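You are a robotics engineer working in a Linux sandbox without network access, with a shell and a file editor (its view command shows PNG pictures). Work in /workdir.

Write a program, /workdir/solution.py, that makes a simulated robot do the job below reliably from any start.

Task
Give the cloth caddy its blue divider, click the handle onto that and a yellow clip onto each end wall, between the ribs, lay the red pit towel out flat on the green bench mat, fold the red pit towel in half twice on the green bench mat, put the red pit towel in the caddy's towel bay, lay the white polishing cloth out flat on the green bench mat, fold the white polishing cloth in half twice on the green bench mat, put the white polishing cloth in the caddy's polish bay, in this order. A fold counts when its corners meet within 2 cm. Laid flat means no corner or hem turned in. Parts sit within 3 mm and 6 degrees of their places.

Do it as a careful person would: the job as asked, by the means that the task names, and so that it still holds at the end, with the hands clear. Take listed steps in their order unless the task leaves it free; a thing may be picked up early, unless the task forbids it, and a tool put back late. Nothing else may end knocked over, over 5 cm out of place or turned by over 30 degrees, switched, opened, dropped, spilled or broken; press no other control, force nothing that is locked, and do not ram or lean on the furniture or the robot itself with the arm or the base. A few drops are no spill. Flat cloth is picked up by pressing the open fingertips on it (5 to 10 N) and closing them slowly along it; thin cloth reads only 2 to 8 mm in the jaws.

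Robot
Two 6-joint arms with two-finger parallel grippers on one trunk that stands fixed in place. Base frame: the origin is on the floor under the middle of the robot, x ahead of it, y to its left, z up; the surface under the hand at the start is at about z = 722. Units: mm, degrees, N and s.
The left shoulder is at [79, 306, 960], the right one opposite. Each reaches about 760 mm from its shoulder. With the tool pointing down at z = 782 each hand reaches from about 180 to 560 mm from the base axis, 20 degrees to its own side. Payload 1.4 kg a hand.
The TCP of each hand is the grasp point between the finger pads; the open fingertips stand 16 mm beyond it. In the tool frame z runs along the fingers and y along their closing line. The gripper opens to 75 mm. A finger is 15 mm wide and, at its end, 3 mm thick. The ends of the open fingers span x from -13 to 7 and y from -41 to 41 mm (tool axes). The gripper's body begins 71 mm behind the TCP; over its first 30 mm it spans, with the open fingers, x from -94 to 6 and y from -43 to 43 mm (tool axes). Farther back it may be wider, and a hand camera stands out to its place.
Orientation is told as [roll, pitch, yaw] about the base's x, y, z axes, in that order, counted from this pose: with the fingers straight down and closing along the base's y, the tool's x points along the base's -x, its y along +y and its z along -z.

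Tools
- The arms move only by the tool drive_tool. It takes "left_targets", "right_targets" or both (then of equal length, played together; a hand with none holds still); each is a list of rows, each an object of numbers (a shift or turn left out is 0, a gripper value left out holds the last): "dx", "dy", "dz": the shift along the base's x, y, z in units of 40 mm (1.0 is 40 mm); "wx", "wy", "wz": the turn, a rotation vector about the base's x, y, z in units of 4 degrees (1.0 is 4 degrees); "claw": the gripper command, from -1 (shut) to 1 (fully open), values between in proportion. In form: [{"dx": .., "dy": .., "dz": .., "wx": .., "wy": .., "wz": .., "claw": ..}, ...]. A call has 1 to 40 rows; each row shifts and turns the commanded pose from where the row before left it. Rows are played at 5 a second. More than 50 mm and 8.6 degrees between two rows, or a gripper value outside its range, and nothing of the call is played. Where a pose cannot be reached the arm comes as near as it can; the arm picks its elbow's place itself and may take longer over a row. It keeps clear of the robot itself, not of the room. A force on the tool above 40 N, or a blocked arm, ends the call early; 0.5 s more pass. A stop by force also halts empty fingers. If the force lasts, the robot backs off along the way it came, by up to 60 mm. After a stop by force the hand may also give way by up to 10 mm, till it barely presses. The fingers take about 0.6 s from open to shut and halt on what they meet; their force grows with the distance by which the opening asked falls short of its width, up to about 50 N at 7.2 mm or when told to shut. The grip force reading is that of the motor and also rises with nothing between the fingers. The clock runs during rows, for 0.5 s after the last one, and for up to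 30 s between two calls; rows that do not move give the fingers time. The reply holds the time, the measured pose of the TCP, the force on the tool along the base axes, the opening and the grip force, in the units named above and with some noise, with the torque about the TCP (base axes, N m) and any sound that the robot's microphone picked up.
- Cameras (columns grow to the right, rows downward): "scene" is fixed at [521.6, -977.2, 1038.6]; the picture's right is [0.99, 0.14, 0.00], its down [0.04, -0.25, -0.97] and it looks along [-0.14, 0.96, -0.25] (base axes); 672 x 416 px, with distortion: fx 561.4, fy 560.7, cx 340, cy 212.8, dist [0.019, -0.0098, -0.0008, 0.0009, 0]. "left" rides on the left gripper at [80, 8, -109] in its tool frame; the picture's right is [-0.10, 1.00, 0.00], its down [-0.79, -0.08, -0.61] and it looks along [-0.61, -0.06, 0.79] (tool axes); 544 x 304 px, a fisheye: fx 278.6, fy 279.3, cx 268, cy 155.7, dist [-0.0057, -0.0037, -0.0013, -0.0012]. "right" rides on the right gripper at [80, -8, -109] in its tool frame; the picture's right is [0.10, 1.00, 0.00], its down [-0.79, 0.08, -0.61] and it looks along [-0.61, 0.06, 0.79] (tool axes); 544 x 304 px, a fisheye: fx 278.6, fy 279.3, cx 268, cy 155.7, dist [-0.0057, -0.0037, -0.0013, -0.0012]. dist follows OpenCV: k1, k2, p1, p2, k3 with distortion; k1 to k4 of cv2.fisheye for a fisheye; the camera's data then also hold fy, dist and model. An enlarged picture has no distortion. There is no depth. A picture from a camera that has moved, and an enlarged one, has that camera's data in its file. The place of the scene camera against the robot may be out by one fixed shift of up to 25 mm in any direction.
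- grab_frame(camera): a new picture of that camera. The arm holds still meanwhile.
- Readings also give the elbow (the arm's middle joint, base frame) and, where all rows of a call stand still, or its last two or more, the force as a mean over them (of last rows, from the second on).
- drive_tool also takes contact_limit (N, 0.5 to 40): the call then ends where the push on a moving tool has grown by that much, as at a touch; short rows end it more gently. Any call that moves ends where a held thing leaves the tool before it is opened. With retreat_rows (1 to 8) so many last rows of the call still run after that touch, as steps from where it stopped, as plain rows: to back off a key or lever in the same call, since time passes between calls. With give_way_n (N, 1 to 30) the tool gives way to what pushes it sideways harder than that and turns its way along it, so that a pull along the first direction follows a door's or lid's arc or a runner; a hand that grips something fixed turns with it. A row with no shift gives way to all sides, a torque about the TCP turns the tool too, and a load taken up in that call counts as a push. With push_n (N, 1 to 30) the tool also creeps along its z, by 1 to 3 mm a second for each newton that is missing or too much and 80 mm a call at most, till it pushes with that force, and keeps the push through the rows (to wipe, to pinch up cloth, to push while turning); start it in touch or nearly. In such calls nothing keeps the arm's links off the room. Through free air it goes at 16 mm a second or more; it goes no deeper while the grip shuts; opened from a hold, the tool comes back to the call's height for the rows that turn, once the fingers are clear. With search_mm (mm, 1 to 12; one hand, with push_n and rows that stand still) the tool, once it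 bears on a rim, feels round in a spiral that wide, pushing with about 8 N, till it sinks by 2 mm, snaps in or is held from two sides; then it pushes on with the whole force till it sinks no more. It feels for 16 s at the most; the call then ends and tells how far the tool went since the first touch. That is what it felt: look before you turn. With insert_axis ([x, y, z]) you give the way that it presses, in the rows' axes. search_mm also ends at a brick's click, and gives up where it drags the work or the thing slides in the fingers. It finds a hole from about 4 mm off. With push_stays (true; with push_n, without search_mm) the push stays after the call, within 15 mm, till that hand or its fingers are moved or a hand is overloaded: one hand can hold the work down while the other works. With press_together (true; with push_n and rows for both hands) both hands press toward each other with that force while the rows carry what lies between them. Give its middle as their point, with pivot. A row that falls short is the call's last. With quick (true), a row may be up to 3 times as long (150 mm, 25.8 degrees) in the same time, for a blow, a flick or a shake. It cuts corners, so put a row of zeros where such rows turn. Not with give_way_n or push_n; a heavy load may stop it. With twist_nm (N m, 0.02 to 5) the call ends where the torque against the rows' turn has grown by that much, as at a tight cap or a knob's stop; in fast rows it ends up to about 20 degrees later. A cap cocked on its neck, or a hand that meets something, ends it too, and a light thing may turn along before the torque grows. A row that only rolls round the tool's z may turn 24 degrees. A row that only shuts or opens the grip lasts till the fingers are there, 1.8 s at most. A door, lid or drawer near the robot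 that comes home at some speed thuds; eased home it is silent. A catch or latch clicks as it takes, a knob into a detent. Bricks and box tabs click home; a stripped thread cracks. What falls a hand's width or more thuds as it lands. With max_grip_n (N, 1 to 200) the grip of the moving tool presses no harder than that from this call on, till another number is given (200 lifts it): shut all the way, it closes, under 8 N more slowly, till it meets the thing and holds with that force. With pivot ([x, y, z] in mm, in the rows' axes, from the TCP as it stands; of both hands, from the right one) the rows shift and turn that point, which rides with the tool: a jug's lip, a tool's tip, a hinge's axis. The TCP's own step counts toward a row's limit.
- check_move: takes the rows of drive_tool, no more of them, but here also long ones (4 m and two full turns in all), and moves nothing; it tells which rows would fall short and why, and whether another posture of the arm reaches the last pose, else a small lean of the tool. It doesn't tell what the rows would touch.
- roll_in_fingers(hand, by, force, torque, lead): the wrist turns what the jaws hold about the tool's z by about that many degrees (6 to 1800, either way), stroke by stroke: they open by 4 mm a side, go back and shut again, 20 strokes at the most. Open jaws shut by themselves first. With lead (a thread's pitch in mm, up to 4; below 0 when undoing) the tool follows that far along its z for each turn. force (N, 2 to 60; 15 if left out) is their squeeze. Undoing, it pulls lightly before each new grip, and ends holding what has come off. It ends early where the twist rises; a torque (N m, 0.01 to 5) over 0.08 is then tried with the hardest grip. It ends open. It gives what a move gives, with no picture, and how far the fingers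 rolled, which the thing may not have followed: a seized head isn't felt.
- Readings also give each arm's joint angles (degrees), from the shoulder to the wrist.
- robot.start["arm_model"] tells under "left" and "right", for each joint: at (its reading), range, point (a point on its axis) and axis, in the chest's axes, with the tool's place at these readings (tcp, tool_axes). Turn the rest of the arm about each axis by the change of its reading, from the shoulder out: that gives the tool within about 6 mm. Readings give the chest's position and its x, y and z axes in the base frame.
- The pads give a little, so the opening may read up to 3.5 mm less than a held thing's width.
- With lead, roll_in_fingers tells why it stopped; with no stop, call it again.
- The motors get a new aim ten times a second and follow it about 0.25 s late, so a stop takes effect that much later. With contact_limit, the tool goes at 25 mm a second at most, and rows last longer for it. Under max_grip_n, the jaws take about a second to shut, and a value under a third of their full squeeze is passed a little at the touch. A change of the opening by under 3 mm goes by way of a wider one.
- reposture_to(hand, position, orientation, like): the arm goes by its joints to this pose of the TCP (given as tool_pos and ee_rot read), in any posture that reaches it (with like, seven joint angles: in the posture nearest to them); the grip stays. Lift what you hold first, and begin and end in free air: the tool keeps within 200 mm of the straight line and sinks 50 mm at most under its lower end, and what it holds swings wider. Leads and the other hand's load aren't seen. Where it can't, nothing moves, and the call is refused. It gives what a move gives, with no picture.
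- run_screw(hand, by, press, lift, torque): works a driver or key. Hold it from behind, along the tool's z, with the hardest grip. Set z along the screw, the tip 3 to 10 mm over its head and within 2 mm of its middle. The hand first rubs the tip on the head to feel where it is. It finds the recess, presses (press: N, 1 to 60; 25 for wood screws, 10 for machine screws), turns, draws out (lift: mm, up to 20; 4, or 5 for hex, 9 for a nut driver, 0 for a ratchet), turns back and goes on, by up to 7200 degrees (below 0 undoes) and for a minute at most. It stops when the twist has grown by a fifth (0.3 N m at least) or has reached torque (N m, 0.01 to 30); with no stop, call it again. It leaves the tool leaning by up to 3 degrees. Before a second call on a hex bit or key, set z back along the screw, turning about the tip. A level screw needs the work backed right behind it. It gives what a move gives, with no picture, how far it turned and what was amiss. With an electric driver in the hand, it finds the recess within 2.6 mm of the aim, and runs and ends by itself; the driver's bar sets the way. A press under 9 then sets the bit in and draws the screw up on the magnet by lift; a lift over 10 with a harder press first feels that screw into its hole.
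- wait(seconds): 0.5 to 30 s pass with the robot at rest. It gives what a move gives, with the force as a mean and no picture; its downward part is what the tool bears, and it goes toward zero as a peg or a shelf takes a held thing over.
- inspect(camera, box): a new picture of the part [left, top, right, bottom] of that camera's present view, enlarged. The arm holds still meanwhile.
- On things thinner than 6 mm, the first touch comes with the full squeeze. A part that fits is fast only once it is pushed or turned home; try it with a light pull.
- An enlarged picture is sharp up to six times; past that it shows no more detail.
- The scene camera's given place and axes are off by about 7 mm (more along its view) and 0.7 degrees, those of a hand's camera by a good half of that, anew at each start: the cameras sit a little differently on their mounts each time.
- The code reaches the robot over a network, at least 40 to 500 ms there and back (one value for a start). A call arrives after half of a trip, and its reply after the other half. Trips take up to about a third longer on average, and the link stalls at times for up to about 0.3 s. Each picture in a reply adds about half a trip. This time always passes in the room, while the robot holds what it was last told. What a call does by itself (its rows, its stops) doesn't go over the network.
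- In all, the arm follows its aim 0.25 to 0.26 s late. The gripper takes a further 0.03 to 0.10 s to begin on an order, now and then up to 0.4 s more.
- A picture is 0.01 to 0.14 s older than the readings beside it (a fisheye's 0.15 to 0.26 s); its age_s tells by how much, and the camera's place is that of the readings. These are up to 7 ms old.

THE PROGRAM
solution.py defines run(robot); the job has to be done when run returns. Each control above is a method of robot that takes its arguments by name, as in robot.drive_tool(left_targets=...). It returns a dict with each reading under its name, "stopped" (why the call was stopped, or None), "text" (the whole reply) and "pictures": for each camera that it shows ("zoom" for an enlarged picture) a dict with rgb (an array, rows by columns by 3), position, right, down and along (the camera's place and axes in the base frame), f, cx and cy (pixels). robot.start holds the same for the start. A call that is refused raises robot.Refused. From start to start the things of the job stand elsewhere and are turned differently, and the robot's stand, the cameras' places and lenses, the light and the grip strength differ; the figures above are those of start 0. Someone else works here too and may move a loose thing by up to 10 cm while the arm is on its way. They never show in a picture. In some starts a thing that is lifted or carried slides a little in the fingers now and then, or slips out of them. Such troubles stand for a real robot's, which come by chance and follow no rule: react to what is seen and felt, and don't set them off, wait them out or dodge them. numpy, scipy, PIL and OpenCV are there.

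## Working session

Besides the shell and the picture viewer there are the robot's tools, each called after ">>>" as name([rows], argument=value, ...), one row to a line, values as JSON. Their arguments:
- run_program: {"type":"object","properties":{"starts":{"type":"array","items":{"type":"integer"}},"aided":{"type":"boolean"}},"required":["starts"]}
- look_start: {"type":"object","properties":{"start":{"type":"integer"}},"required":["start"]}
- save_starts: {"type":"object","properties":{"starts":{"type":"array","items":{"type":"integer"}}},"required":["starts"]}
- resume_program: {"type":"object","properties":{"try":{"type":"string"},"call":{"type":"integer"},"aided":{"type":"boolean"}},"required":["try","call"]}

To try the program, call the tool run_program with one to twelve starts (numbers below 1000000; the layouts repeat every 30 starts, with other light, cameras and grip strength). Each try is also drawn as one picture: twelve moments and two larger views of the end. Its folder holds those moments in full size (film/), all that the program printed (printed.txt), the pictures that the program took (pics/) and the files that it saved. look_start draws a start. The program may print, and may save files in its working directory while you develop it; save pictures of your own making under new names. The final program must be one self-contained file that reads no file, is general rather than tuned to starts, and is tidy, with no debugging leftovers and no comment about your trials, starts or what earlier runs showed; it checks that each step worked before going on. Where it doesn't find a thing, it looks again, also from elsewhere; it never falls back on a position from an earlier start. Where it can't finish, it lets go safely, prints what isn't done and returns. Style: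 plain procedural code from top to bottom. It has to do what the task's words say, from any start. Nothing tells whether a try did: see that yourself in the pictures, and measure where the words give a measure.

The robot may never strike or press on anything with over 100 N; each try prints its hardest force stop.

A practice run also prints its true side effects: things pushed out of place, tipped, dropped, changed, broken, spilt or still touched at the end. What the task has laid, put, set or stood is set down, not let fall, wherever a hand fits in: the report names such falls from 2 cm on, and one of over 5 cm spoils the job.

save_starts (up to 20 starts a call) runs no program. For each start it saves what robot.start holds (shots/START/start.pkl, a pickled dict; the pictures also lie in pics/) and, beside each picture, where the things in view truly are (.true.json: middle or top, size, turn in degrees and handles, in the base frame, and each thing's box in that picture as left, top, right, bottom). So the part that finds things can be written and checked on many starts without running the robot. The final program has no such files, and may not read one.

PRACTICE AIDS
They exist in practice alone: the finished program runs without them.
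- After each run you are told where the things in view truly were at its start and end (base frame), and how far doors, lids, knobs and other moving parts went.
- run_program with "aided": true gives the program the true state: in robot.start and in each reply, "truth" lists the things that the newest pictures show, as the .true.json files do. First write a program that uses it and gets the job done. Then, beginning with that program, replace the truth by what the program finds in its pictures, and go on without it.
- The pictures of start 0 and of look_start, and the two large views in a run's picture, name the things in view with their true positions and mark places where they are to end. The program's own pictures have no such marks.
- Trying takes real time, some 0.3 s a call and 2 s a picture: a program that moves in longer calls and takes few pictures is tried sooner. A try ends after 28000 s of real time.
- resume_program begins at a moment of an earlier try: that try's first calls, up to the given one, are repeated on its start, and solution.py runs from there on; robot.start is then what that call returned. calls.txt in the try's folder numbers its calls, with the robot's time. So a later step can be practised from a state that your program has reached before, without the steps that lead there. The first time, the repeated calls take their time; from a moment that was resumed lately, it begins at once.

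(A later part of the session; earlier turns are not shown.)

>>> run_program(starts=[32,47,59,40,33,36,55,84,35,34,48,41], aided=true)

```text
start 32: the program ran to its end; ended at 193 s after 153 calls; force stops 0; side effects: none; picture: runs/012_start32/film.png
truly, at the start (base frame, mm): blue divider middle [625.0, -100.0, 757.0], turned -90.0 degrees; carrying handle middle [360.0, 104.0, 736.0], turned -96.0 degrees; yellow label clip middle [412.0, 131.0, 735.0], turned -90.0 degrees; yellow label clip middle [412.0, 55.0, 735.0], turned -90.0 degrees; red pit towel middle [631.0, -401.0, 735.0], its own corners [[546.0, -362.0, 725.0], [526.0, -452.0, 729.0], [730.0, -437.0, 725.0], [709.0, -269.0, 727.0]], 54% lying open; green bench mat top [435.0, -175.0, 724.0], turned -90.0 degrees; caddy's towel bay top [549.0, 93.0, 726.0], turned -90.0 degrees; white polishing cloth middle [337.0, -420.0, 741.0], its own corners [[248.0, -371.0, 738.0], [260.0, -432.0, 737.0], [400.0, -450.0, 723.0], [383.0, -341.0, 723.0]], 24% lying open; caddy's polish bay top [371.0, 93.0, 726.0], turned -90.0 degrees; green club t-shirt middle [418.0, 356.0, 748.0], its own corners (two of the hem, then the upper outer ends) [[524.0, 305.0, 724.0], [429.0, 400.0, 724.0], [426.0, 369.0, 728.0], [461.0, 267.0, 723.0]], the middle of its top edge [352.0, 372.0, 726.0], 22% lying open; cloth caddy middle [460.0, 93.0, 744.0], turned -90.0 degrees; folded blue t-shirt middle [688.0, 364.0, 753.0], turned -89.0 degrees; folded blue t-shirt middle [685.0, 367.0, 732.0], turned -91.0 degrees
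truly, at the end (base frame, mm): blue divider middle [424.0, 94.0, 743.0], turned -90.0 degrees; carrying handle middle [360.0, 104.0, 736.0], turned -96.0 degrees; yellow label clip middle [412.0, 131.0, 735.0], turned -90.0 degrees; yellow label clip middle [412.0, 55.0, 735.0], turned -90.0 degrees; red pit towel middle [631.0, -401.0, 735.0], its own corners [[546.0, -362.0, 725.0], [526.0, -452.0, 729.0], [730.0, -437.0, 725.0], [709.0, -269.0, 727.0]], 54% lying open; green bench mat top [435.0, -175.0, 724.0], turned -90.0 degrees; caddy's towel bay top [549.0, 93.0, 726.0], turned -90.0 degrees; white polishing cloth middle [337.0, -420.0, 741.0], its own corners [[248.0, -371.0, 738.0], [260.0, -432.0, 737.0], [400.0, -450.0, 723.0], [383.0, -341.0, 723.0]], 24% lying open; caddy's polish bay top [371.0, 93.0, 726.0], turned -90.0 degrees; green club t-shirt middle [418.0, 356.0, 748.0], its own corners (two of the hem, then the upper outer ends) [[524.0, 305.0, 724.0], [429.0, 400.0, 724.0], [426.0, 369.0, 728.0], [461.0, 267.0, 723.0]], the middle of its top edge [352.0, 372.0, 726.0], 22% lying open; cloth caddy middle [460.0, 93.0, 744.0], turned -90.0 degrees

start 47: the program ran to its end; ended at 769 s after 527 calls; force stops 0; side effects: none; picture: runs/012_start47/film.png
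truly, at the start (base frame, mm): blue divider middle [675.0, -100.0, 757.0], turned -90.0 degrees; carrying handle middle [385.0, 93.0, 736.0], turned -90.0 degrees; yellow label clip middle [444.0, 110.0, 735.0], turned 76.0 degrees; yellow label clip middle [444.0, 49.0, 735.0], turned -61.0 degrees; red pit towel middle [667.0, -418.0, 738.0], its own corners [[597.0, -383.0, 725.0], [585.0, -501.0, 727.0], [770.0, -434.0, 725.0], [707.0, -272.0, 727.0]], 47% lying open; green bench mat top [485.0, -175.0, 724.0], turned -90.0 degrees; caddy's towel bay top [599.0, 93.0, 726.0], turned -90.0 degrees; white polishing cloth middle [445.0, -463.0, 740.0], its own corners [[356.0, -418.0, 741.0], [363.0, -482.0, 737.0], [518.0, -490.0, 723.0], [494.0, -371.0, 723.0]], 26% lying open; caddy's polish bay top [421.0, 93.0, 726.0], turned -90.0 degrees; green club t-shirt middle [468.0, 356.0, 748.0], its own corners (two of the hem, then the upper outer ends) [[574.0, 305.0, 724.0], [479.0, 400.0, 724.0], [476.0, 369.0, 728.0], [511.0, 267.0, 723.0]], the middle of its top edge [402.0, 372.0, 726.0], 22% lying open; folded blue t-shirt middle [738.0, 364.0, 753.0], turned -89.0 degrees; folded blue t-shirt middle [735.0, 367.0, 732.0], turned -91.0 degrees; cloth caddy middle [510.0, 93.0, 744.0], turned -90.0 degrees
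truly, at the end (base frame, mm): blue divider middle [451.0, 131.0, 752.0], turned -126.0 degrees; carrying handle middle [477.0, 114.0, 747.0], turned -126.0 degrees; yellow label clip middle [330.0, 95.0, 761.0], turned 93.0 degrees; yellow label clip middle [707.0, 102.0, 727.0], turned -100.0 degrees; red pit towel middle [667.0, -418.0, 738.0], its own corners [[597.0, -383.0, 725.0], [585.0, -501.0, 727.0], [770.0, -434.0, 725.0], [707.0, -272.0, 727.0]], 47% lying open; green bench mat top [485.0, -175.0, 724.0], turned -90.0 degrees; caddy's towel bay top [598.0, 98.0, 726.0], turned -89.0 degrees; white polishing cloth middle [445.0, -463.0, 740.0], its own corners [[356.0, -418.0, 741.0], [363.0, -482.0, 737.0], [518.0, -490.0, 723.0], [494.0, -371.0, 723.0]], 26% lying open; caddy's polish bay top [420.0, 94.0, 726.0], turned -89.0 degrees; cloth caddy middle [509.0, 96.0, 744.0], turned -89.0 degrees; green club t-shirt middle [468.0, 356.0, 748.0], its own corners (two of the hem, then the upper outer ends) [[574.0, 305.0, 724.0], [479.0, 400.0, 724.0], [476.0, 369.0, 728.0], [511.0, 267.0, 723.0]], the middle of its top edge [402.0, 372.0, 726.0], 22% lying open

start 59: the program ran to its end; ended at 994 s after 641 calls; force stops 0; side effects: none; picture: runs/012_start59/film.png
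truly, at the start (base frame, mm): blue divider middle [675.0, -150.0, 757.0], turned -90.0 degrees; carrying handle middle [372.0, 44.0, 736.0], turned -93.0 degrees; yellow label clip middle [462.0, 81.0, 735.0], turned -90.0 degrees; yellow label clip middle [462.0, 5.0, 735.0], turned -90.0 degrees; red pit towel middle [635.0, -517.0, 739.0], its own corners [[559.0, -485.0, 725.0], [549.0, -585.0, 730.0], [740.0, -541.0, 725.0], [686.0, -377.0, 727.0]], 46% lying open; green bench mat top [485.0, -225.0, 724.0], turned -90.0 degrees; caddy's towel bay top [599.0, 43.0, 726.0], turned -90.0 degrees; white polishing cloth middle [416.0, -490.0, 740.0], its own corners [[330.0, -437.0, 746.0], [343.0, -491.0, 742.0], [487.0, -530.0, 723.0], [467.0, -404.0, 723.0]], 25% lying open; caddy's polish bay top [421.0, 43.0, 726.0], turned -90.0 degrees; green club t-shirt middle [468.0, 306.0, 748.0], its own corners (two of the hem, then the upper outer ends) [[574.0, 255.0, 724.0], [479.0, 350.0, 724.0], [476.0, 319.0, 728.0], [511.0, 217.0, 723.0]], the middle of its top edge [402.0, 322.0, 726.0], 22% lying open
truly, at the end (base frame, mm): blue divider middle [342.0, 91.0, 758.0], turned -118.0 degrees; carrying handle middle [342.0, 91.0, 789.0], turned -118.0 degrees; yellow label clip middle [176.0, 159.0, 759.0], turned -118.0 degrees; yellow label clip middle [498.0, 5.0, 765.0], turned -116.0 degrees; red pit towel middle [635.0, -517.0, 739.0], its own corners [[559.0, -485.0, 725.0], [549.0, -585.0, 730.0], [740.0, -541.0, 725.0], [686.0, -377.0, 727.0]], 46% lying open; green bench mat top [485.0, -225.0, 724.0], turned -90.0 degrees; caddy's towel bay top [421.0, 50.0, 728.0], turned -118.0 degrees; white polishing cloth middle [416.0, -490.0, 740.0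], its own corners [[330.0, -437.0, 746.0], [343.0, -491.0, 742.0], [487.0, -530.0, 723.0], [467.0, -404.0, 723.0]], 25% lying open; caddy's polish bay top [263.0, 132.0, 726.0], turned -118.0 degrees; cloth caddy middle [342.0, 91.0, 745.0], turned -118.0 degrees; green club t-shirt middle [468.0, 306.0, 748.0], its own corners (two of the hem, then the upper outer ends) [[574.0, 255.0, 724.0], [479.0, 350.0, 724.0], [476.0, 319.0, 728.0], [511.0, 217.0, 723.0]], the middle of its top edge [402.0, 322.0, 726.0], 22% lying open

start 40: the program ran to its end; ended at 602 s after 341 calls; force stops 0; side effects: none; picture: runs/012_start40/film.png
truly, at the start (base frame, mm): blue divider middle [625.0, -150.0, 757.0], turned -90.0 degrees; carrying handle middle [335.0, 43.0, 736.0], turned -90.0 degrees; yellow label clip middle [400.0, 38.0, 735.0], turned 175.0 degrees; yellow label clip middle [397.0, -13.0, 735.0], turned 123.0 degrees; red pit towel middle [610.0, -511.0, 739.0], its own corners [[532.0, -491.0, 725.0], [528.0, -587.0, 731.0], [708.0, -521.0, 725.0], [645.0, -365.0, 726.0]], 46% lying open; green bench mat top [435.0, -225.0, 724.0], turned -90.0 degrees; caddy's towel bay top [549.0, 43.0, 726.0], turned -90.0 degrees; white polishing cloth middle [364.0, -480.0, 740.0], its own corners [[276.0, -434.0, 737.0], [281.0, -496.0, 737.0], [442.0, -506.0, 723.0], [418.0, -391.0, 723.0]], 27% lying open; caddy's polish bay top [371.0, 43.0, 726.0], turned -90.0 degrees; green club t-shirt middle [418.0, 306.0, 748.0], its own corners (two of the hem, then the upper outer ends) [[524.0, 255.0, 724.0], [429.0, 350.0, 724.0], [426.0, 319.0, 728.0], [461.0, 217.0, 723.0]], the middle of its top edge [352.0, 322.0, 726.0], 22% lying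 open; folded blue t-shirt middle [688.0, 314.0, 753.0], turned -89.0 degrees; folded blue t-shirt middle [685.0, 317.0, 732.0], turned -91.0 degrees; cloth caddy middle [460.0, 43.0, 744.0], turned -90.0 degrees
truly, at the end (base frame, mm): blue divider middle [464.0, 43.0, 757.0], turned -91.0 degrees; carrying handle middle [464.0, 43.0, 788.0], turned -91.0 degrees; yellow label clip middle [287.0, 45.0, 761.0], turned 89.0 degrees; yellow label clip middle [642.0, 42.0, 761.0], turned 89.0 degrees; red pit towel middle [554.0, 29.0, 746.0], its own corners [[595.0, 34.0, 729.0], [631.0, -42.0, 788.0], [579.0, 88.0, 731.0], [592.0, 79.0, 732.0]], 25% lying open; green bench mat top [435.0, -225.0, 724.0], turned -90.0 degrees; caddy's towel bay top [554.0, 43.0, 726.0], turned -91.0 degrees; white polishing cloth middle [364.0, -480.0, 740.0], its own corners [[276.0, -434.0, 737.0], [281.0, -496.0, 737.0], [442.0, -506.0, 723.0], [418.0, -391.0, 723.0]], 27% lying open; caddy's polish bay top [376.0, 44.0, 726.0], turned -91.0 degrees; cloth caddy middle [465.0, 43.0, 744.0], turned -91.0 degrees; green club t-shirt middle [418.0, 306.0, 748.0], its own corners (two of the hem, then the upper outer ends) [[524.0, 255.0, 724.0], [429.0, 350.0, 724.0], [426.0, 319.0, 728.0], [461.0, 217.0, 723.0]], the middle of its top edge [352.0, 322.0, 726.0], 22% lying open; folded blue t-shirt middle [688.0, 314.0, 753.0], turned -89.0 degrees; folded blue t-shirt middle [685.0, 317.0, 732.0], turned -91.0 degrees

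start 33: the program ran to its end; ended at 579 s after 224 calls; force stops 0; side effects: none; picture: runs/012_start33/film.png
truly, at the start (base frame, mm): blue divider middle [575.0, -150.0, 757.0], turned -90.0 degrees; carrying handle middle [285.0, 43.0, 736.0], turned -90.0 degrees; yellow label clip middle [362.0, 81.0, 735.0], turned -90.0 degrees; yellow label clip middle [377.0, -8.0, 735.0], turned -49.0 degrees; red pit towel middle [543.0, -477.0, 737.0], its own corners [[452.0, -440.0, 725.0], [441.0, -527.0, 730.0], [644.0, -511.0, 725.0], [623.0, -349.0, 727.0]], 52% lying open; green bench mat top [385.0, -225.0, 724.0], turned -90.0 degrees; caddy's towel bay top [499.0, 43.0, 726.0], turned -90.0 degrees; white polishing cloth middle [320.0, -480.0, 740.0], its own corners [[242.0, -424.0, 723.0], [245.0, -488.0, 739.0], [408.0, -521.0, 723.0], [392.0, -417.0, 741.0]], 27% lying open; caddy's polish bay top [321.0, 43.0, 726.0], turned -90.0 degrees; cloth caddy middle [410.0, 43.0, 744.0], turned -90.0 degrees; green club t-shirt middle [368.0, 306.0, 748.0], its own corners (two of the hem, then the upper outer ends) [[474.0, 255.0, 724.0], [379.0, 350.0, 724.0], [376.0, 319.0, 728.0], [411.0, 217.0, 723.0]], the middle of its top edge [302.0, 322.0, 726.0], 22% lying open
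truly, at the end (base frame, mm): blue divider middle [575.0, -150.0, 757.0], turned -90.0 degrees; carrying handle middle [285.0, 43.0, 736.0], turned -90.0 degrees; yellow label clip middle [387.0, 72.0, 731.0], turned -121.0 degrees; yellow label clip middle [377.0, -7.0, 735.0], turned -48.0 degrees; red pit towel middle [399.0, -254.0, 732.0], its own corners [[501.0, -166.0, 736.0], [311.0, -108.0, 727.0], [494.0, -278.0, 733.0], [467.0, -389.0, 752.0]], 55% lying open; green bench mat top [385.0, -225.0, 724.0], turned -90.0 degrees; caddy's towel bay top [499.0, 45.0, 726.0], turned -90.0 degrees; white polishing cloth middle [308.0, 65.0, 750.0], its own corners [[293.0, 100.0, 735.0], [279.0, 109.0, 727.0], [318.0, -40.0, 727.0], [326.0, 95.0, 727.0]], 21% lying open; caddy's polish bay top [321.0, 44.0, 726.0], turned -90.0 degrees; green club t-shirt middle [368.0, 306.0, 748.0], its own corners (two of the hem, then the upper outer ends) [[474.0, 255.0, 724.0], [379.0, 350.0, 724.0], [376.0, 319.0, 728.0], [411.0, 217.0, 723.0]], the middle of its top edge [302.0, 322.0, 726.0], 22% lying open; cloth caddy middle [410.0, 44.0, 744.0], turned -90.0 degrees; folded blue t-shirt middle [638.0, 314.0, 753.0], turned -89.0 degrees; folded blue t-shirt middle [635.0, 317.0, 732.0], turned -91.0 degrees

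start 36: the program ran to its end; ended at 503 s after 220 calls; force stops 1, the hardest at 42 N; side effects: none; picture: runs/012_start36/film.png
truly, at the start (base frame, mm): blue divider middle [625.0, -150.0, 757.0], turned -90.0 degrees; carrying handle middle [352.0, 33.0, 736.0], turned -176.0 degrees; yellow label clip middle [412.0, 81.0, 735.0], turned -90.0 degrees; yellow label clip middle [412.0, 5.0, 735.0], turned -90.0 degrees; red pit towel middle [655.0, -497.0, 740.0], its own corners [[598.0, -468.0, 726.0], [591.0, -585.0, 728.0], [740.0, -446.0, 725.0], [619.0, -374.0, 726.0]], 38% lying open; green bench mat top [435.0, -225.0, 724.0], turned -90.0 degrees; caddy's towel bay top [549.0, 43.0, 726.0], turned -90.0 degrees; white polishing cloth middle [399.0, -492.0, 739.0], its own corners [[295.0, -451.0, 733.0], [331.0, -494.0, 743.0], [452.0, -508.0, 724.0], [461.0, -413.0, 736.0]], 24% lying open; caddy's polish bay top [371.0, 43.0, 726.0], turned -90.0 degrees; green club t-shirt middle [417.0, 307.0, 748.0], its own corners (two of the hem, then the upper outer ends) [[524.0, 255.0, 724.0], [429.0, 350.0, 724.0], [426.0, 319.0, 728.0], [461.0, 218.0, 723.0]], the middle of its top edge [351.0, 322.0, 726.0], 22% lying open; cloth caddy middle [460.0, 43.0, 744.0], turned -90.0 degrees; folded blue t-shirt middle [688.0, 314.0, 753.0], turned -89.0 degrees; folded blue t-shirt middle [685.0, 318.0, 732.0], turned -91.0 degrees
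truly, at the end (base frame, mm): blue divider middle [625.0, -150.0, 757.0], turned -90.0 degrees; carrying handle middle [340.0, 7.0, 736.0], turned 164.0 degrees; yellow label clip middle [407.0, 71.0, 735.0], turned -92.0 degrees; yellow label clip middle [412.0, -5.0, 735.0], turned -84.0 degrees; red pit towel middle [517.0, 3.0, 747.0], its own corners [[566.0, -53.0, 760.0], [581.0, 68.0, 729.0], [520.0, 24.0, 729.0], [520.0, -8.0, 734.0]], 24% lying open; green bench mat top [435.0, -225.0, 724.0], turned -90.0 degrees; caddy's towel bay top [543.0, 31.0, 726.0], turned -91.0 degrees; white polishing cloth middle [386.0, 13.0, 742.0], its own corners [[488.0, 76.0, 733.0], [449.0, -36.0, 751.0], [289.0, -33.0, 733.0], [374.0, 23.0, 733.0]], 28% lying open; caddy's polish bay top [365.0, 35.0, 726.0], turned -91.0 degrees; cloth caddy middle [454.0, 33.0, 744.0], turned -91.0 degrees; green club t-shirt middle [417.0, 307.0, 748.0], its own corners (two of the hem, then the upper outer ends) [[524.0, 255.0, 724.0], [429.0, 350.0, 724.0], [426.0, 319.0, 728.0], [461.0, 218.0, 723.0]], the middle of its top edge [351.0, 322.0, 726.0], 22% lying open; folded blue t-shirt middle [688.0, 314.0, 753.0], turned -89.0 degrees; folded blue t-shirt middle [685.0, 318.0, 732.0], turned -91.0 degrees

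start 55: the program ran to its end; ended at 581 s after 219 calls; force stops 0; side effects: none; picture: runs/012_start55/film.png
truly, at the start (base frame, mm): blue divider middle [625.0, -200.0, 757.0], turned -90.0 degrees; carrying handle middle [346.0, -19.0, 736.0], turned -2.0 degrees; yellow label clip middle [412.0, 31.0, 735.0], turned -90.0 degrees; yellow label clip middle [412.0, -45.0, 735.0], turned -90.0 degrees; red pit towel middle [623.0, -510.0, 738.0], its own corners [[530.0, -505.0, 725.0], [543.0, -595.0, 731.0], [728.0, -508.0, 726.0], [676.0, -386.0, 726.0]], 47% lying open; green bench mat top [435.0, -275.0, 724.0], turned -90.0 degrees; caddy's towel bay top [549.0, -7.0, 726.0], turned -90.0 degrees; white polishing cloth middle [359.0, -521.0, 739.0], its own corners [[279.0, -474.0, 723.0], [274.0, -536.0, 733.0], [444.0, -551.0, 723.0], [451.0, -475.0, 735.0]], 25% lying open; caddy's polish bay top [371.0, -7.0, 726.0], turned -90.0 degrees; green club t-shirt middle [417.0, 257.0, 748.0], its own corners (two of the hem, then the upper outer ends) [[524.0, 205.0, 724.0], [429.0, 300.0, 724.0], [426.0, 269.0, 728.0], [461.0, 168.0, 723.0]], the middle of its top edge [351.0, 272.0, 726.0], 22% lying open; folded blue t-shirt middle [688.0, 264.0, 753.0], turned -89.0 degrees; folded blue t-shirt middle [685.0, 268.0, 732.0], turned -91.0 degrees; cloth caddy middle [460.0, -7.0, 744.0], turned -90.0 degrees
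truly, at the end (base frame, mm): blue divider middle [625.0, -200.0, 757.0], turned -90.0 degrees; carrying handle middle [343.0, -31.0, 736.0], turned 0.0 degrees; yellow label clip middle [408.0, 21.0, 736.0], turned -90.0 degrees; yellow label clip middle [405.0, -51.0, 735.0], turned -108.0 degrees; red pit towel middle [525.0, -26.0, 740.0], its own corners [[561.0, 2.0, 729.0], [602.0, -28.0, 729.0], [603.0, 3.0, 737.0], [580.0, 6.0, 728.0]], 27% lying open; green bench mat top [435.0, -275.0, 724.0], turned -90.0 degrees; caddy's towel bay top [547.0, -16.0, 726.0], turned -89.0 degrees; white polishing cloth middle [366.0, -32.0, 745.0], its own corners [[402.0, -101.0, 727.0], [364.0, -103.0, 729.0], [363.0, -98.0, 727.0], [405.0, -71.0, 750.0]], 23% lying open; caddy's polish bay top [369.0, -17.0, 726.0], turned -89.0 degrees; cloth caddy middle [458.0, -16.0, 744.0], turned -89.0 degrees; green club t-shirt middle [417.0, 257.0, 748.0], its own corners (two of the hem, then the upper outer ends) [[524.0, 205.0, 724.0], [429.0, 300.0, 724.0], [426.0, 269.0, 728.0], [461.0, 168.0, 723.0]], the middle of its top edge [351.0, 272.0, 726.0], 22% lying open; folded blue t-shirt middle [688.0, 264.0, 753.0], turned -89.0 degrees; folded blue t-shirt middle [685.0, 268.0, 732.0], turned -91.0 degrees

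start 84: the program ran to its end; ended at 358 s after 148 calls; force stops 0; side effects: none; picture: runs/012_start84/film.png
truly, at the start (base frame, mm): blue divider middle [675.0, -100.0, 757.0], turned -90.0 degrees; carrying handle middle [385.0, 93.0, 736.0], turned -90.0 degrees; yellow label clip middle [462.0, 131.0, 735.0], turned -90.0 degrees; yellow label clip middle [467.0, 35.0, 735.0], turned -94.0 degrees; red pit towel middle [667.0, -427.0, 736.0], its own corners [[593.0, -379.0, 725.0], [561.0, -463.0, 725.0], [775.0, -454.0, 725.0], [749.0, -298.0, 727.0]], 51% lying open; green bench mat top [485.0, -175.0, 724.0], turned -90.0 degrees; caddy's towel bay top [599.0, 93.0, 726.0], turned -90.0 degrees; white polishing cloth middle [436.0, -417.0, 739.0], its own corners [[342.0, -370.0, 736.0], [352.0, -425.0, 737.0], [510.0, -450.0, 723.0], [478.0, -325.0, 726.0]], 27% lying open; caddy's polish bay top [421.0, 93.0, 726.0], turned -90.0 degrees; green club t-shirt middle [468.0, 356.0, 748.0], its own corners (two of the hem, then the upper outer ends) [[574.0, 305.0, 724.0], [479.0, 400.0, 724.0], [476.0, 369.0, 728.0], [511.0, 267.0, 723.0]], the middle of its top edge [402.0, 372.0, 726.0], 22% lying open; folded blue t-shirt middle [738.0, 364.0, 753.0], turned -89.0 degrees; folded blue t-shirt middle [735.0, 367.0, 732.0], turned -91.0 degrees; cloth caddy middle [510.0, 93.0, 744.0], turned -90.0 degrees
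truly, at the end (base frame, mm): blue divider middle [675.0, -100.0, 757.0], turned -90.0 degrees; carrying handle middle [385.0, 93.0, 736.0], turned -90.0 degrees; yellow label clip middle [462.0, 131.0, 735.0], turned -90.0 degrees; yellow label clip middle [467.0, 35.0, 735.0], turned -94.0 degrees; red pit towel middle [667.0, -427.0, 736.0], its own corners [[593.0, -379.0, 725.0], [561.0, -463.0, 725.0], [775.0, -454.0, 725.0], [749.0, -298.0, 727.0]], 51% lying open; green bench mat top [485.0, -175.0, 724.0], turned -90.0 degrees; caddy's towel bay top [599.0, 93.0, 726.0], turned -90.0 degrees; white polishing cloth middle [450.0, -113.0, 732.0], its own corners [[514.0, -208.0, 725.0], [514.0, -191.0, 733.0], [523.0, -52.0, 729.0], [516.0, -15.0, 735.0]], 37% lying open; caddy's polish bay top [421.0, 93.0, 726.0], turned -90.0 degrees; green club t-shirt middle [468.0, 356.0, 748.0], its own corners (two of the hem, then the upper outer ends) [[574.0, 305.0, 724.0], [479.0, 400.0, 724.0], [476.0, 369.0, 728.0], [511.0, 267.0, 723.0]], the middle of its top edge [402.0, 372.0, 726.0], 22% lying open; cloth caddy middle [510.0, 93.0, 744.0], turned -90.0 degrees

start 35: the program ran to its end; ended at 597 s after 235 calls; force stops 0; side effects: none; picture: runs/012_start35/film.png
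truly, at the start (base frame, mm): blue divider middle [625.0, -100.0, 757.0], turned -90.0 degrees; carrying handle middle [335.0, 93.0, 736.0], turned -90.0 degrees; yellow label clip middle [412.0, 131.0, 735.0], turned -90.0 degrees; yellow label clip middle [397.0, 69.0, 735.0], turned 35.0 degrees; red pit towel middle [590.0, -450.0, 739.0], its own corners [[515.0, -415.0, 725.0], [500.0, -510.0, 728.0], [693.0, -466.0, 726.0], [636.0, -305.0, 727.0]], 47% lying open; green bench mat top [435.0, -175.0, 724.0], turned -90.0 degrees; caddy's towel bay top [549.0, 93.0, 726.0], turned -90.0 degrees; white polishing cloth middle [351.0, -456.0, 739.0], its own corners [[260.0, -411.0, 732.0], [269.0, -473.0, 735.0], [424.0, -486.0, 723.0], [400.0, -369.0, 723.0]], 27% lying open; caddy's polish bay top [371.0, 93.0, 726.0], turned -90.0 degrees; green club t-shirt middle [418.0, 356.0, 748.0], its own corners (two of the hem, then the upper outer ends) [[524.0, 305.0, 724.0], [429.0, 400.0, 724.0], [426.0, 369.0, 728.0], [461.0, 267.0, 723.0]], the middle of its top edge [352.0, 372.0, 726.0], 22% lying open; folded blue t-shirt middle [688.0, 364.0, 753.0], turned -89.0 degrees; folded blue t-shirt middle [685.0, 367.0, 732.0], turned -91.0 degrees; cloth caddy middle [460.0, 93.0, 744.0], turned -90.0 degrees
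truly, at the end (base frame, mm): blue divider middle [625.0, -100.0, 757.0], turned -90.0 degrees; carrying handle middle [322.0, 87.0, 736.0], turned -80.0 degrees; yellow label clip middle [412.0, 131.0, 735.0], turned -90.0 degrees; yellow label clip middle [397.0, 69.0, 735.0], turned 35.0 degrees; red pit towel middle [516.0, 80.0, 745.0], its own corners [[596.0, 111.0, 729.0], [487.0, 17.0, 738.0], [514.0, 13.0, 730.0], [588.0, 66.0, 728.0]], 25% lying open; green bench mat top [435.0, -175.0, 724.0], turned -90.0 degrees; caddy's towel bay top [549.0, 93.0, 726.0], turned -90.0 degrees; white polishing cloth middle [375.0, 16.0, 748.0], its own corners [[432.0, -66.0, 725.0], [405.0, -29.0, 735.0], [361.0, 133.0, 727.0], [334.0, -5.0, 744.0]], 27% lying open; caddy's polish bay top [371.0, 93.0, 726.0], turned -90.0 degrees; cloth caddy middle [460.0, 93.0, 744.0], turned -90.0 degrees; green club t-shirt middle [418.0, 356.0, 748.0], its own corners (two of the hem, then the upper outer ends) [[524.0, 305.0, 724.0], [429.0, 400.0, 724.0], [426.0, 369.0, 728.0], [461.0, 267.0, 723.0]], the middle of its top edge [352.0, 372.0, 726.0], 22% lying open; folded blue t-shirt middle [688.0, 364.0, 753.0], turned -89.0 degrees; folded blue t-shirt middle [685.0, 367.0, 732.0], turned -91.0 degrees

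start 34: the program ran to its end; ended at 300 s after 106 calls; force stops 1, the hardest at 40 N; side effects: none; picture: runs/012_start34/film.png
truly, at the start (base frame, mm): blue divider middle [575.0, -150.0, 757.0], turned -90.0 degrees; carrying handle middle [285.0, 43.0, 736.0], turned -90.0 degrees; yellow label clip middle [362.0, 81.0, 735.0], turned -90.0 degrees; yellow label clip middle [362.0, 5.0, 735.0], turned -90.0 degrees; red pit towel middle [609.0, -449.0, 737.0], its own corners [[523.0, -430.0, 725.0], [525.0, -525.0, 730.0], [716.0, -459.0, 725.0], [651.0, -302.0, 726.0]], 51% lying open; green bench mat top [385.0, -225.0, 724.0], turned -90.0 degrees; caddy's towel bay top [499.0, 43.0, 726.0], turned -90.0 degrees; white polishing cloth middle [357.0, -480.0, 738.0], its own corners [[277.0, -415.0, 735.0], [270.0, -481.0, 735.0], [425.0, -526.0, 723.0], [423.0, -400.0, 723.0]], 29% lying open; caddy's polish bay top [321.0, 43.0, 726.0], turned -90.0 degrees; cloth caddy middle [410.0, 43.0, 744.0], turned -90.0 degrees; green club t-shirt middle [368.0, 306.0, 748.0], its own corners (two of the hem, then the upper outer ends) [[474.0, 255.0, 724.0], [379.0, 350.0, 724.0], [376.0, 319.0, 728.0], [411.0, 217.0, 723.0]], the middle of its top edge [302.0, 322.0, 726.0], 22% lying open
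truly, at the end (base frame, mm): blue divider middle [575.0, -150.0, 757.0], turned -90.0 degrees; carrying handle middle [285.0, 43.0, 736.0], turned -90.0 degrees; yellow label clip middle [362.0, 81.0, 735.0], turned -90.0 degrees; yellow label clip middle [362.0, 5.0, 735.0], turned -90.0 degrees; red pit towel middle [354.0, -180.0, 732.0], its own corners [[429.0, -311.0, 727.0], [426.0, -54.0, 728.0], [325.0, -50.0, 740.0], [319.0, -306.0, 740.0]], 50% lying open; green bench mat top [385.0, -225.0, 724.0], turned -90.0 degrees; caddy's towel bay top [499.0, 43.0, 726.0], turned -90.0 degrees; white polishing cloth middle [357.0, -480.0, 738.0], its own corners [[277.0, -414.0, 735.0], [269.0, -480.0, 735.0], [425.0, -526.0, 723.0], [423.0, -400.0, 723.0]], 29% lying open; caddy's polish bay top [321.0, 43.0, 726.0], turned -90.0 degrees; green club t-shirt middle [368.0, 306.0, 748.0], its own corners (two of the hem, then the upper outer ends) [[474.0, 255.0, 724.0], [379.0, 350.0, 724.0], [376.0, 319.0, 728.0], [411.0, 217.0, 723.0]], the middle of its top edge [302.0, 322.0, 726.0], 22% lying open; cloth caddy middle [410.0, 43.0, 744.0], turned -90.0 degrees; folded blue t-shirt middle [638.0, 314.0, 753.0], turned -89.0 degrees; folded blue t-shirt middle [635.0, 317.0, 732.0], turned -91.0 degrees

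start 48: the program ran to its end; ended at 631 s after 257 calls; force stops 1, the hardest at 40 N; side effects: none; picture: runs/012_start48/film.png
truly, at the start (base frame, mm): blue divider middle [575.0, -100.0, 757.0], turned -90.0 degrees; carrying handle middle [285.0, 93.0, 736.0], turned -90.0 degrees; yellow label clip middle [362.0, 131.0, 735.0], turned -90.0 degrees; yellow label clip middle [362.0, 55.0, 735.0], turned -90.0 degrees; red pit towel middle [618.0, -464.0, 739.0], its own corners [[551.0, -411.0, 725.0], [516.0, -502.0, 727.0], [718.0, -496.0, 726.0], [689.0, -332.0, 726.0]], 48% lying open; green bench mat top [385.0, -175.0, 724.0], turned -90.0 degrees; caddy's towel bay top [499.0, 93.0, 726.0], turned -90.0 degrees; white polishing cloth middle [303.0, -451.0, 738.0], its own corners [[233.0, -398.0, 726.0], [237.0, -466.0, 744.0], [375.0, -479.0, 723.0], [357.0, -363.0, 723.0]], 25% lying open; caddy's polish bay top [321.0, 93.0, 726.0], turned -90.0 degrees; cloth caddy middle [410.0, 93.0, 744.0], turned -90.0 degrees; green club t-shirt middle [367.0, 357.0, 748.0], its own corners (two of the hem, then the upper outer ends) [[474.0, 305.0, 724.0], [379.0, 400.0, 724.0], [376.0, 369.0, 728.0], [411.0, 268.0, 723.0]], the middle of its top edge [301.0, 372.0, 726.0], 22% lying open
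truly, at the end (base frame, mm): blue divider middle [575.0, -100.0, 757.0], turned -90.0 degrees; carrying handle middle [257.0, 94.0, 736.0], turned -88.0 degrees; yellow label clip middle [362.0, 131.0, 735.0], turned -90.0 degrees; yellow label clip middle [362.0, 55.0, 735.0], turned -90.0 degrees; red pit towel middle [498.0, 110.0, 743.0], its own corners [[537.0, 61.0, 729.0], [531.0, 54.0, 729.0], [508.0, 74.0, 729.0], [521.0, 44.0, 739.0]], 24% lying open; green bench mat top [385.0, -175.0, 724.0], turned -90.0 degrees; caddy's towel bay top [499.0, 93.0, 726.0], turned -90.0 degrees; white polishing cloth middle [335.0, 81.0, 746.0], its own corners [[347.0, 113.0, 727.0], [318.0, 85.0, 727.0], [272.0, 26.0, 727.0], [391.0, 41.0, 727.0]], 23% lying open; caddy's polish bay top [321.0, 93.0, 726.0], turned -90.0 degrees; cloth caddy middle [410.0, 93.0, 744.0], turned -90.0 degrees; green club t-shirt middle [367.0, 357.0, 748.0], its own corners (two of the hem, then the upper outer ends) [[474.0, 305.0, 724.0], [379.0, 400.0, 724.0], [376.0, 369.0, 728.0], [411.0, 268.0, 723.0]], the middle of its top edge [301.0, 372.0, 726.0], 22% lying open; folded blue t-shirt middle [638.0, 364.0, 753.0], turned -89.0 degrees; folded blue t-shirt middle [635.0, 368.0, 732.0], turned -91.0 degrees

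start 41: the program ran to its end; ended at 640 s after 198 calls; force stops 0; side effects: none; picture: runs/012_start41/film.png
truly, at the start (base frame, mm): blue divider middle [625.0, -150.0, 757.0], turned -90.0 degrees; carrying handle middle [365.0, 57.0, 736.0], turned -88.0 degrees; yellow label clip middle [412.0, 81.0, 735.0], turned -90.0 degrees; yellow label clip middle [412.0, 5.0, 735.0], turned -90.0 degrees; red pit towel middle [630.0, -479.0, 735.0], its own corners [[547.0, -435.0, 725.0], [519.0, -520.0, 731.0], [719.0, -505.0, 725.0], [717.0, -349.0, 725.0]], 54% lying open; green bench mat top [435.0, -225.0, 724.0], turned -90.0 degrees; caddy's towel bay top [549.0, 43.0, 726.0], turned -90.0 degrees; white polishing cloth middle [400.0, -476.0, 739.0], its own corners [[331.0, -419.0, 735.0], [319.0, -478.0, 739.0], [472.0, -505.0, 723.0], [443.0, -386.0, 725.0]], 25% lying open; caddy's polish bay top [371.0, 43.0, 726.0], turned -90.0 degrees; green club t-shirt middle [417.0, 307.0, 748.0], its own corners (two of the hem, then the upper outer ends) [[524.0, 255.0, 724.0], [429.0, 350.0, 724.0], [426.0, 319.0, 728.0], [461.0, 218.0, 723.0]], the middle of its top edge [351.0, 322.0, 726.0], 22% lying open; folded blue t-shirt middle [688.0, 314.0, 753.0], turned -89.0 degrees; folded blue t-shirt middle [685.0, 318.0, 732.0], turned -91.0 degrees; cloth caddy middle [460.0, 43.0, 744.0], turned -90.0 degrees
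truly, at the end (base frame, mm): blue divider middle [625.0, -150.0, 757.0], turned -90.0 degrees; carrying handle middle [359.0, 57.0, 736.0], turned -86.0 degrees; yellow label clip middle [412.0, 81.0, 735.0], turned -90.0 degrees; yellow label clip middle [416.0, 1.0, 736.0], turned -92.0 degrees; red pit towel middle [466.0, -143.0, 737.0], its own corners [[501.0, -59.0, 727.0], [558.0, -252.0, 727.0], [529.0, -49.0, 725.0], [298.0, -98.0, 730.0]], 43% lying open; green bench mat top [435.0, -225.0, 724.0], turned -90.0 degrees; caddy's towel bay top [549.0, 43.0, 726.0], turned -90.0 degrees; white polishing cloth middle [383.0, 57.0, 750.0], its own corners [[441.0, 57.0, 727.0], [432.0, 46.0, 727.0], [401.0, -15.0, 735.0], [357.0, -5.0, 727.0]], 23% lying open; caddy's polish bay top [371.0, 43.0, 726.0], turned -90.0 degrees; green club t-shirt middle [417.0, 307.0, 748.0], its own corners (two of the hem, then the upper outer ends) [[524.0, 255.0, 724.0], [429.0, 350.0, 724.0], [426.0, 319.0, 728.0], [461.0, 218.0, 723.0]], the middle of its top edge [351.0, 322.0, 726.0], 22% lying open; cloth caddy middle [460.0, 43.0, 744.0], turned -90.0 degrees
```

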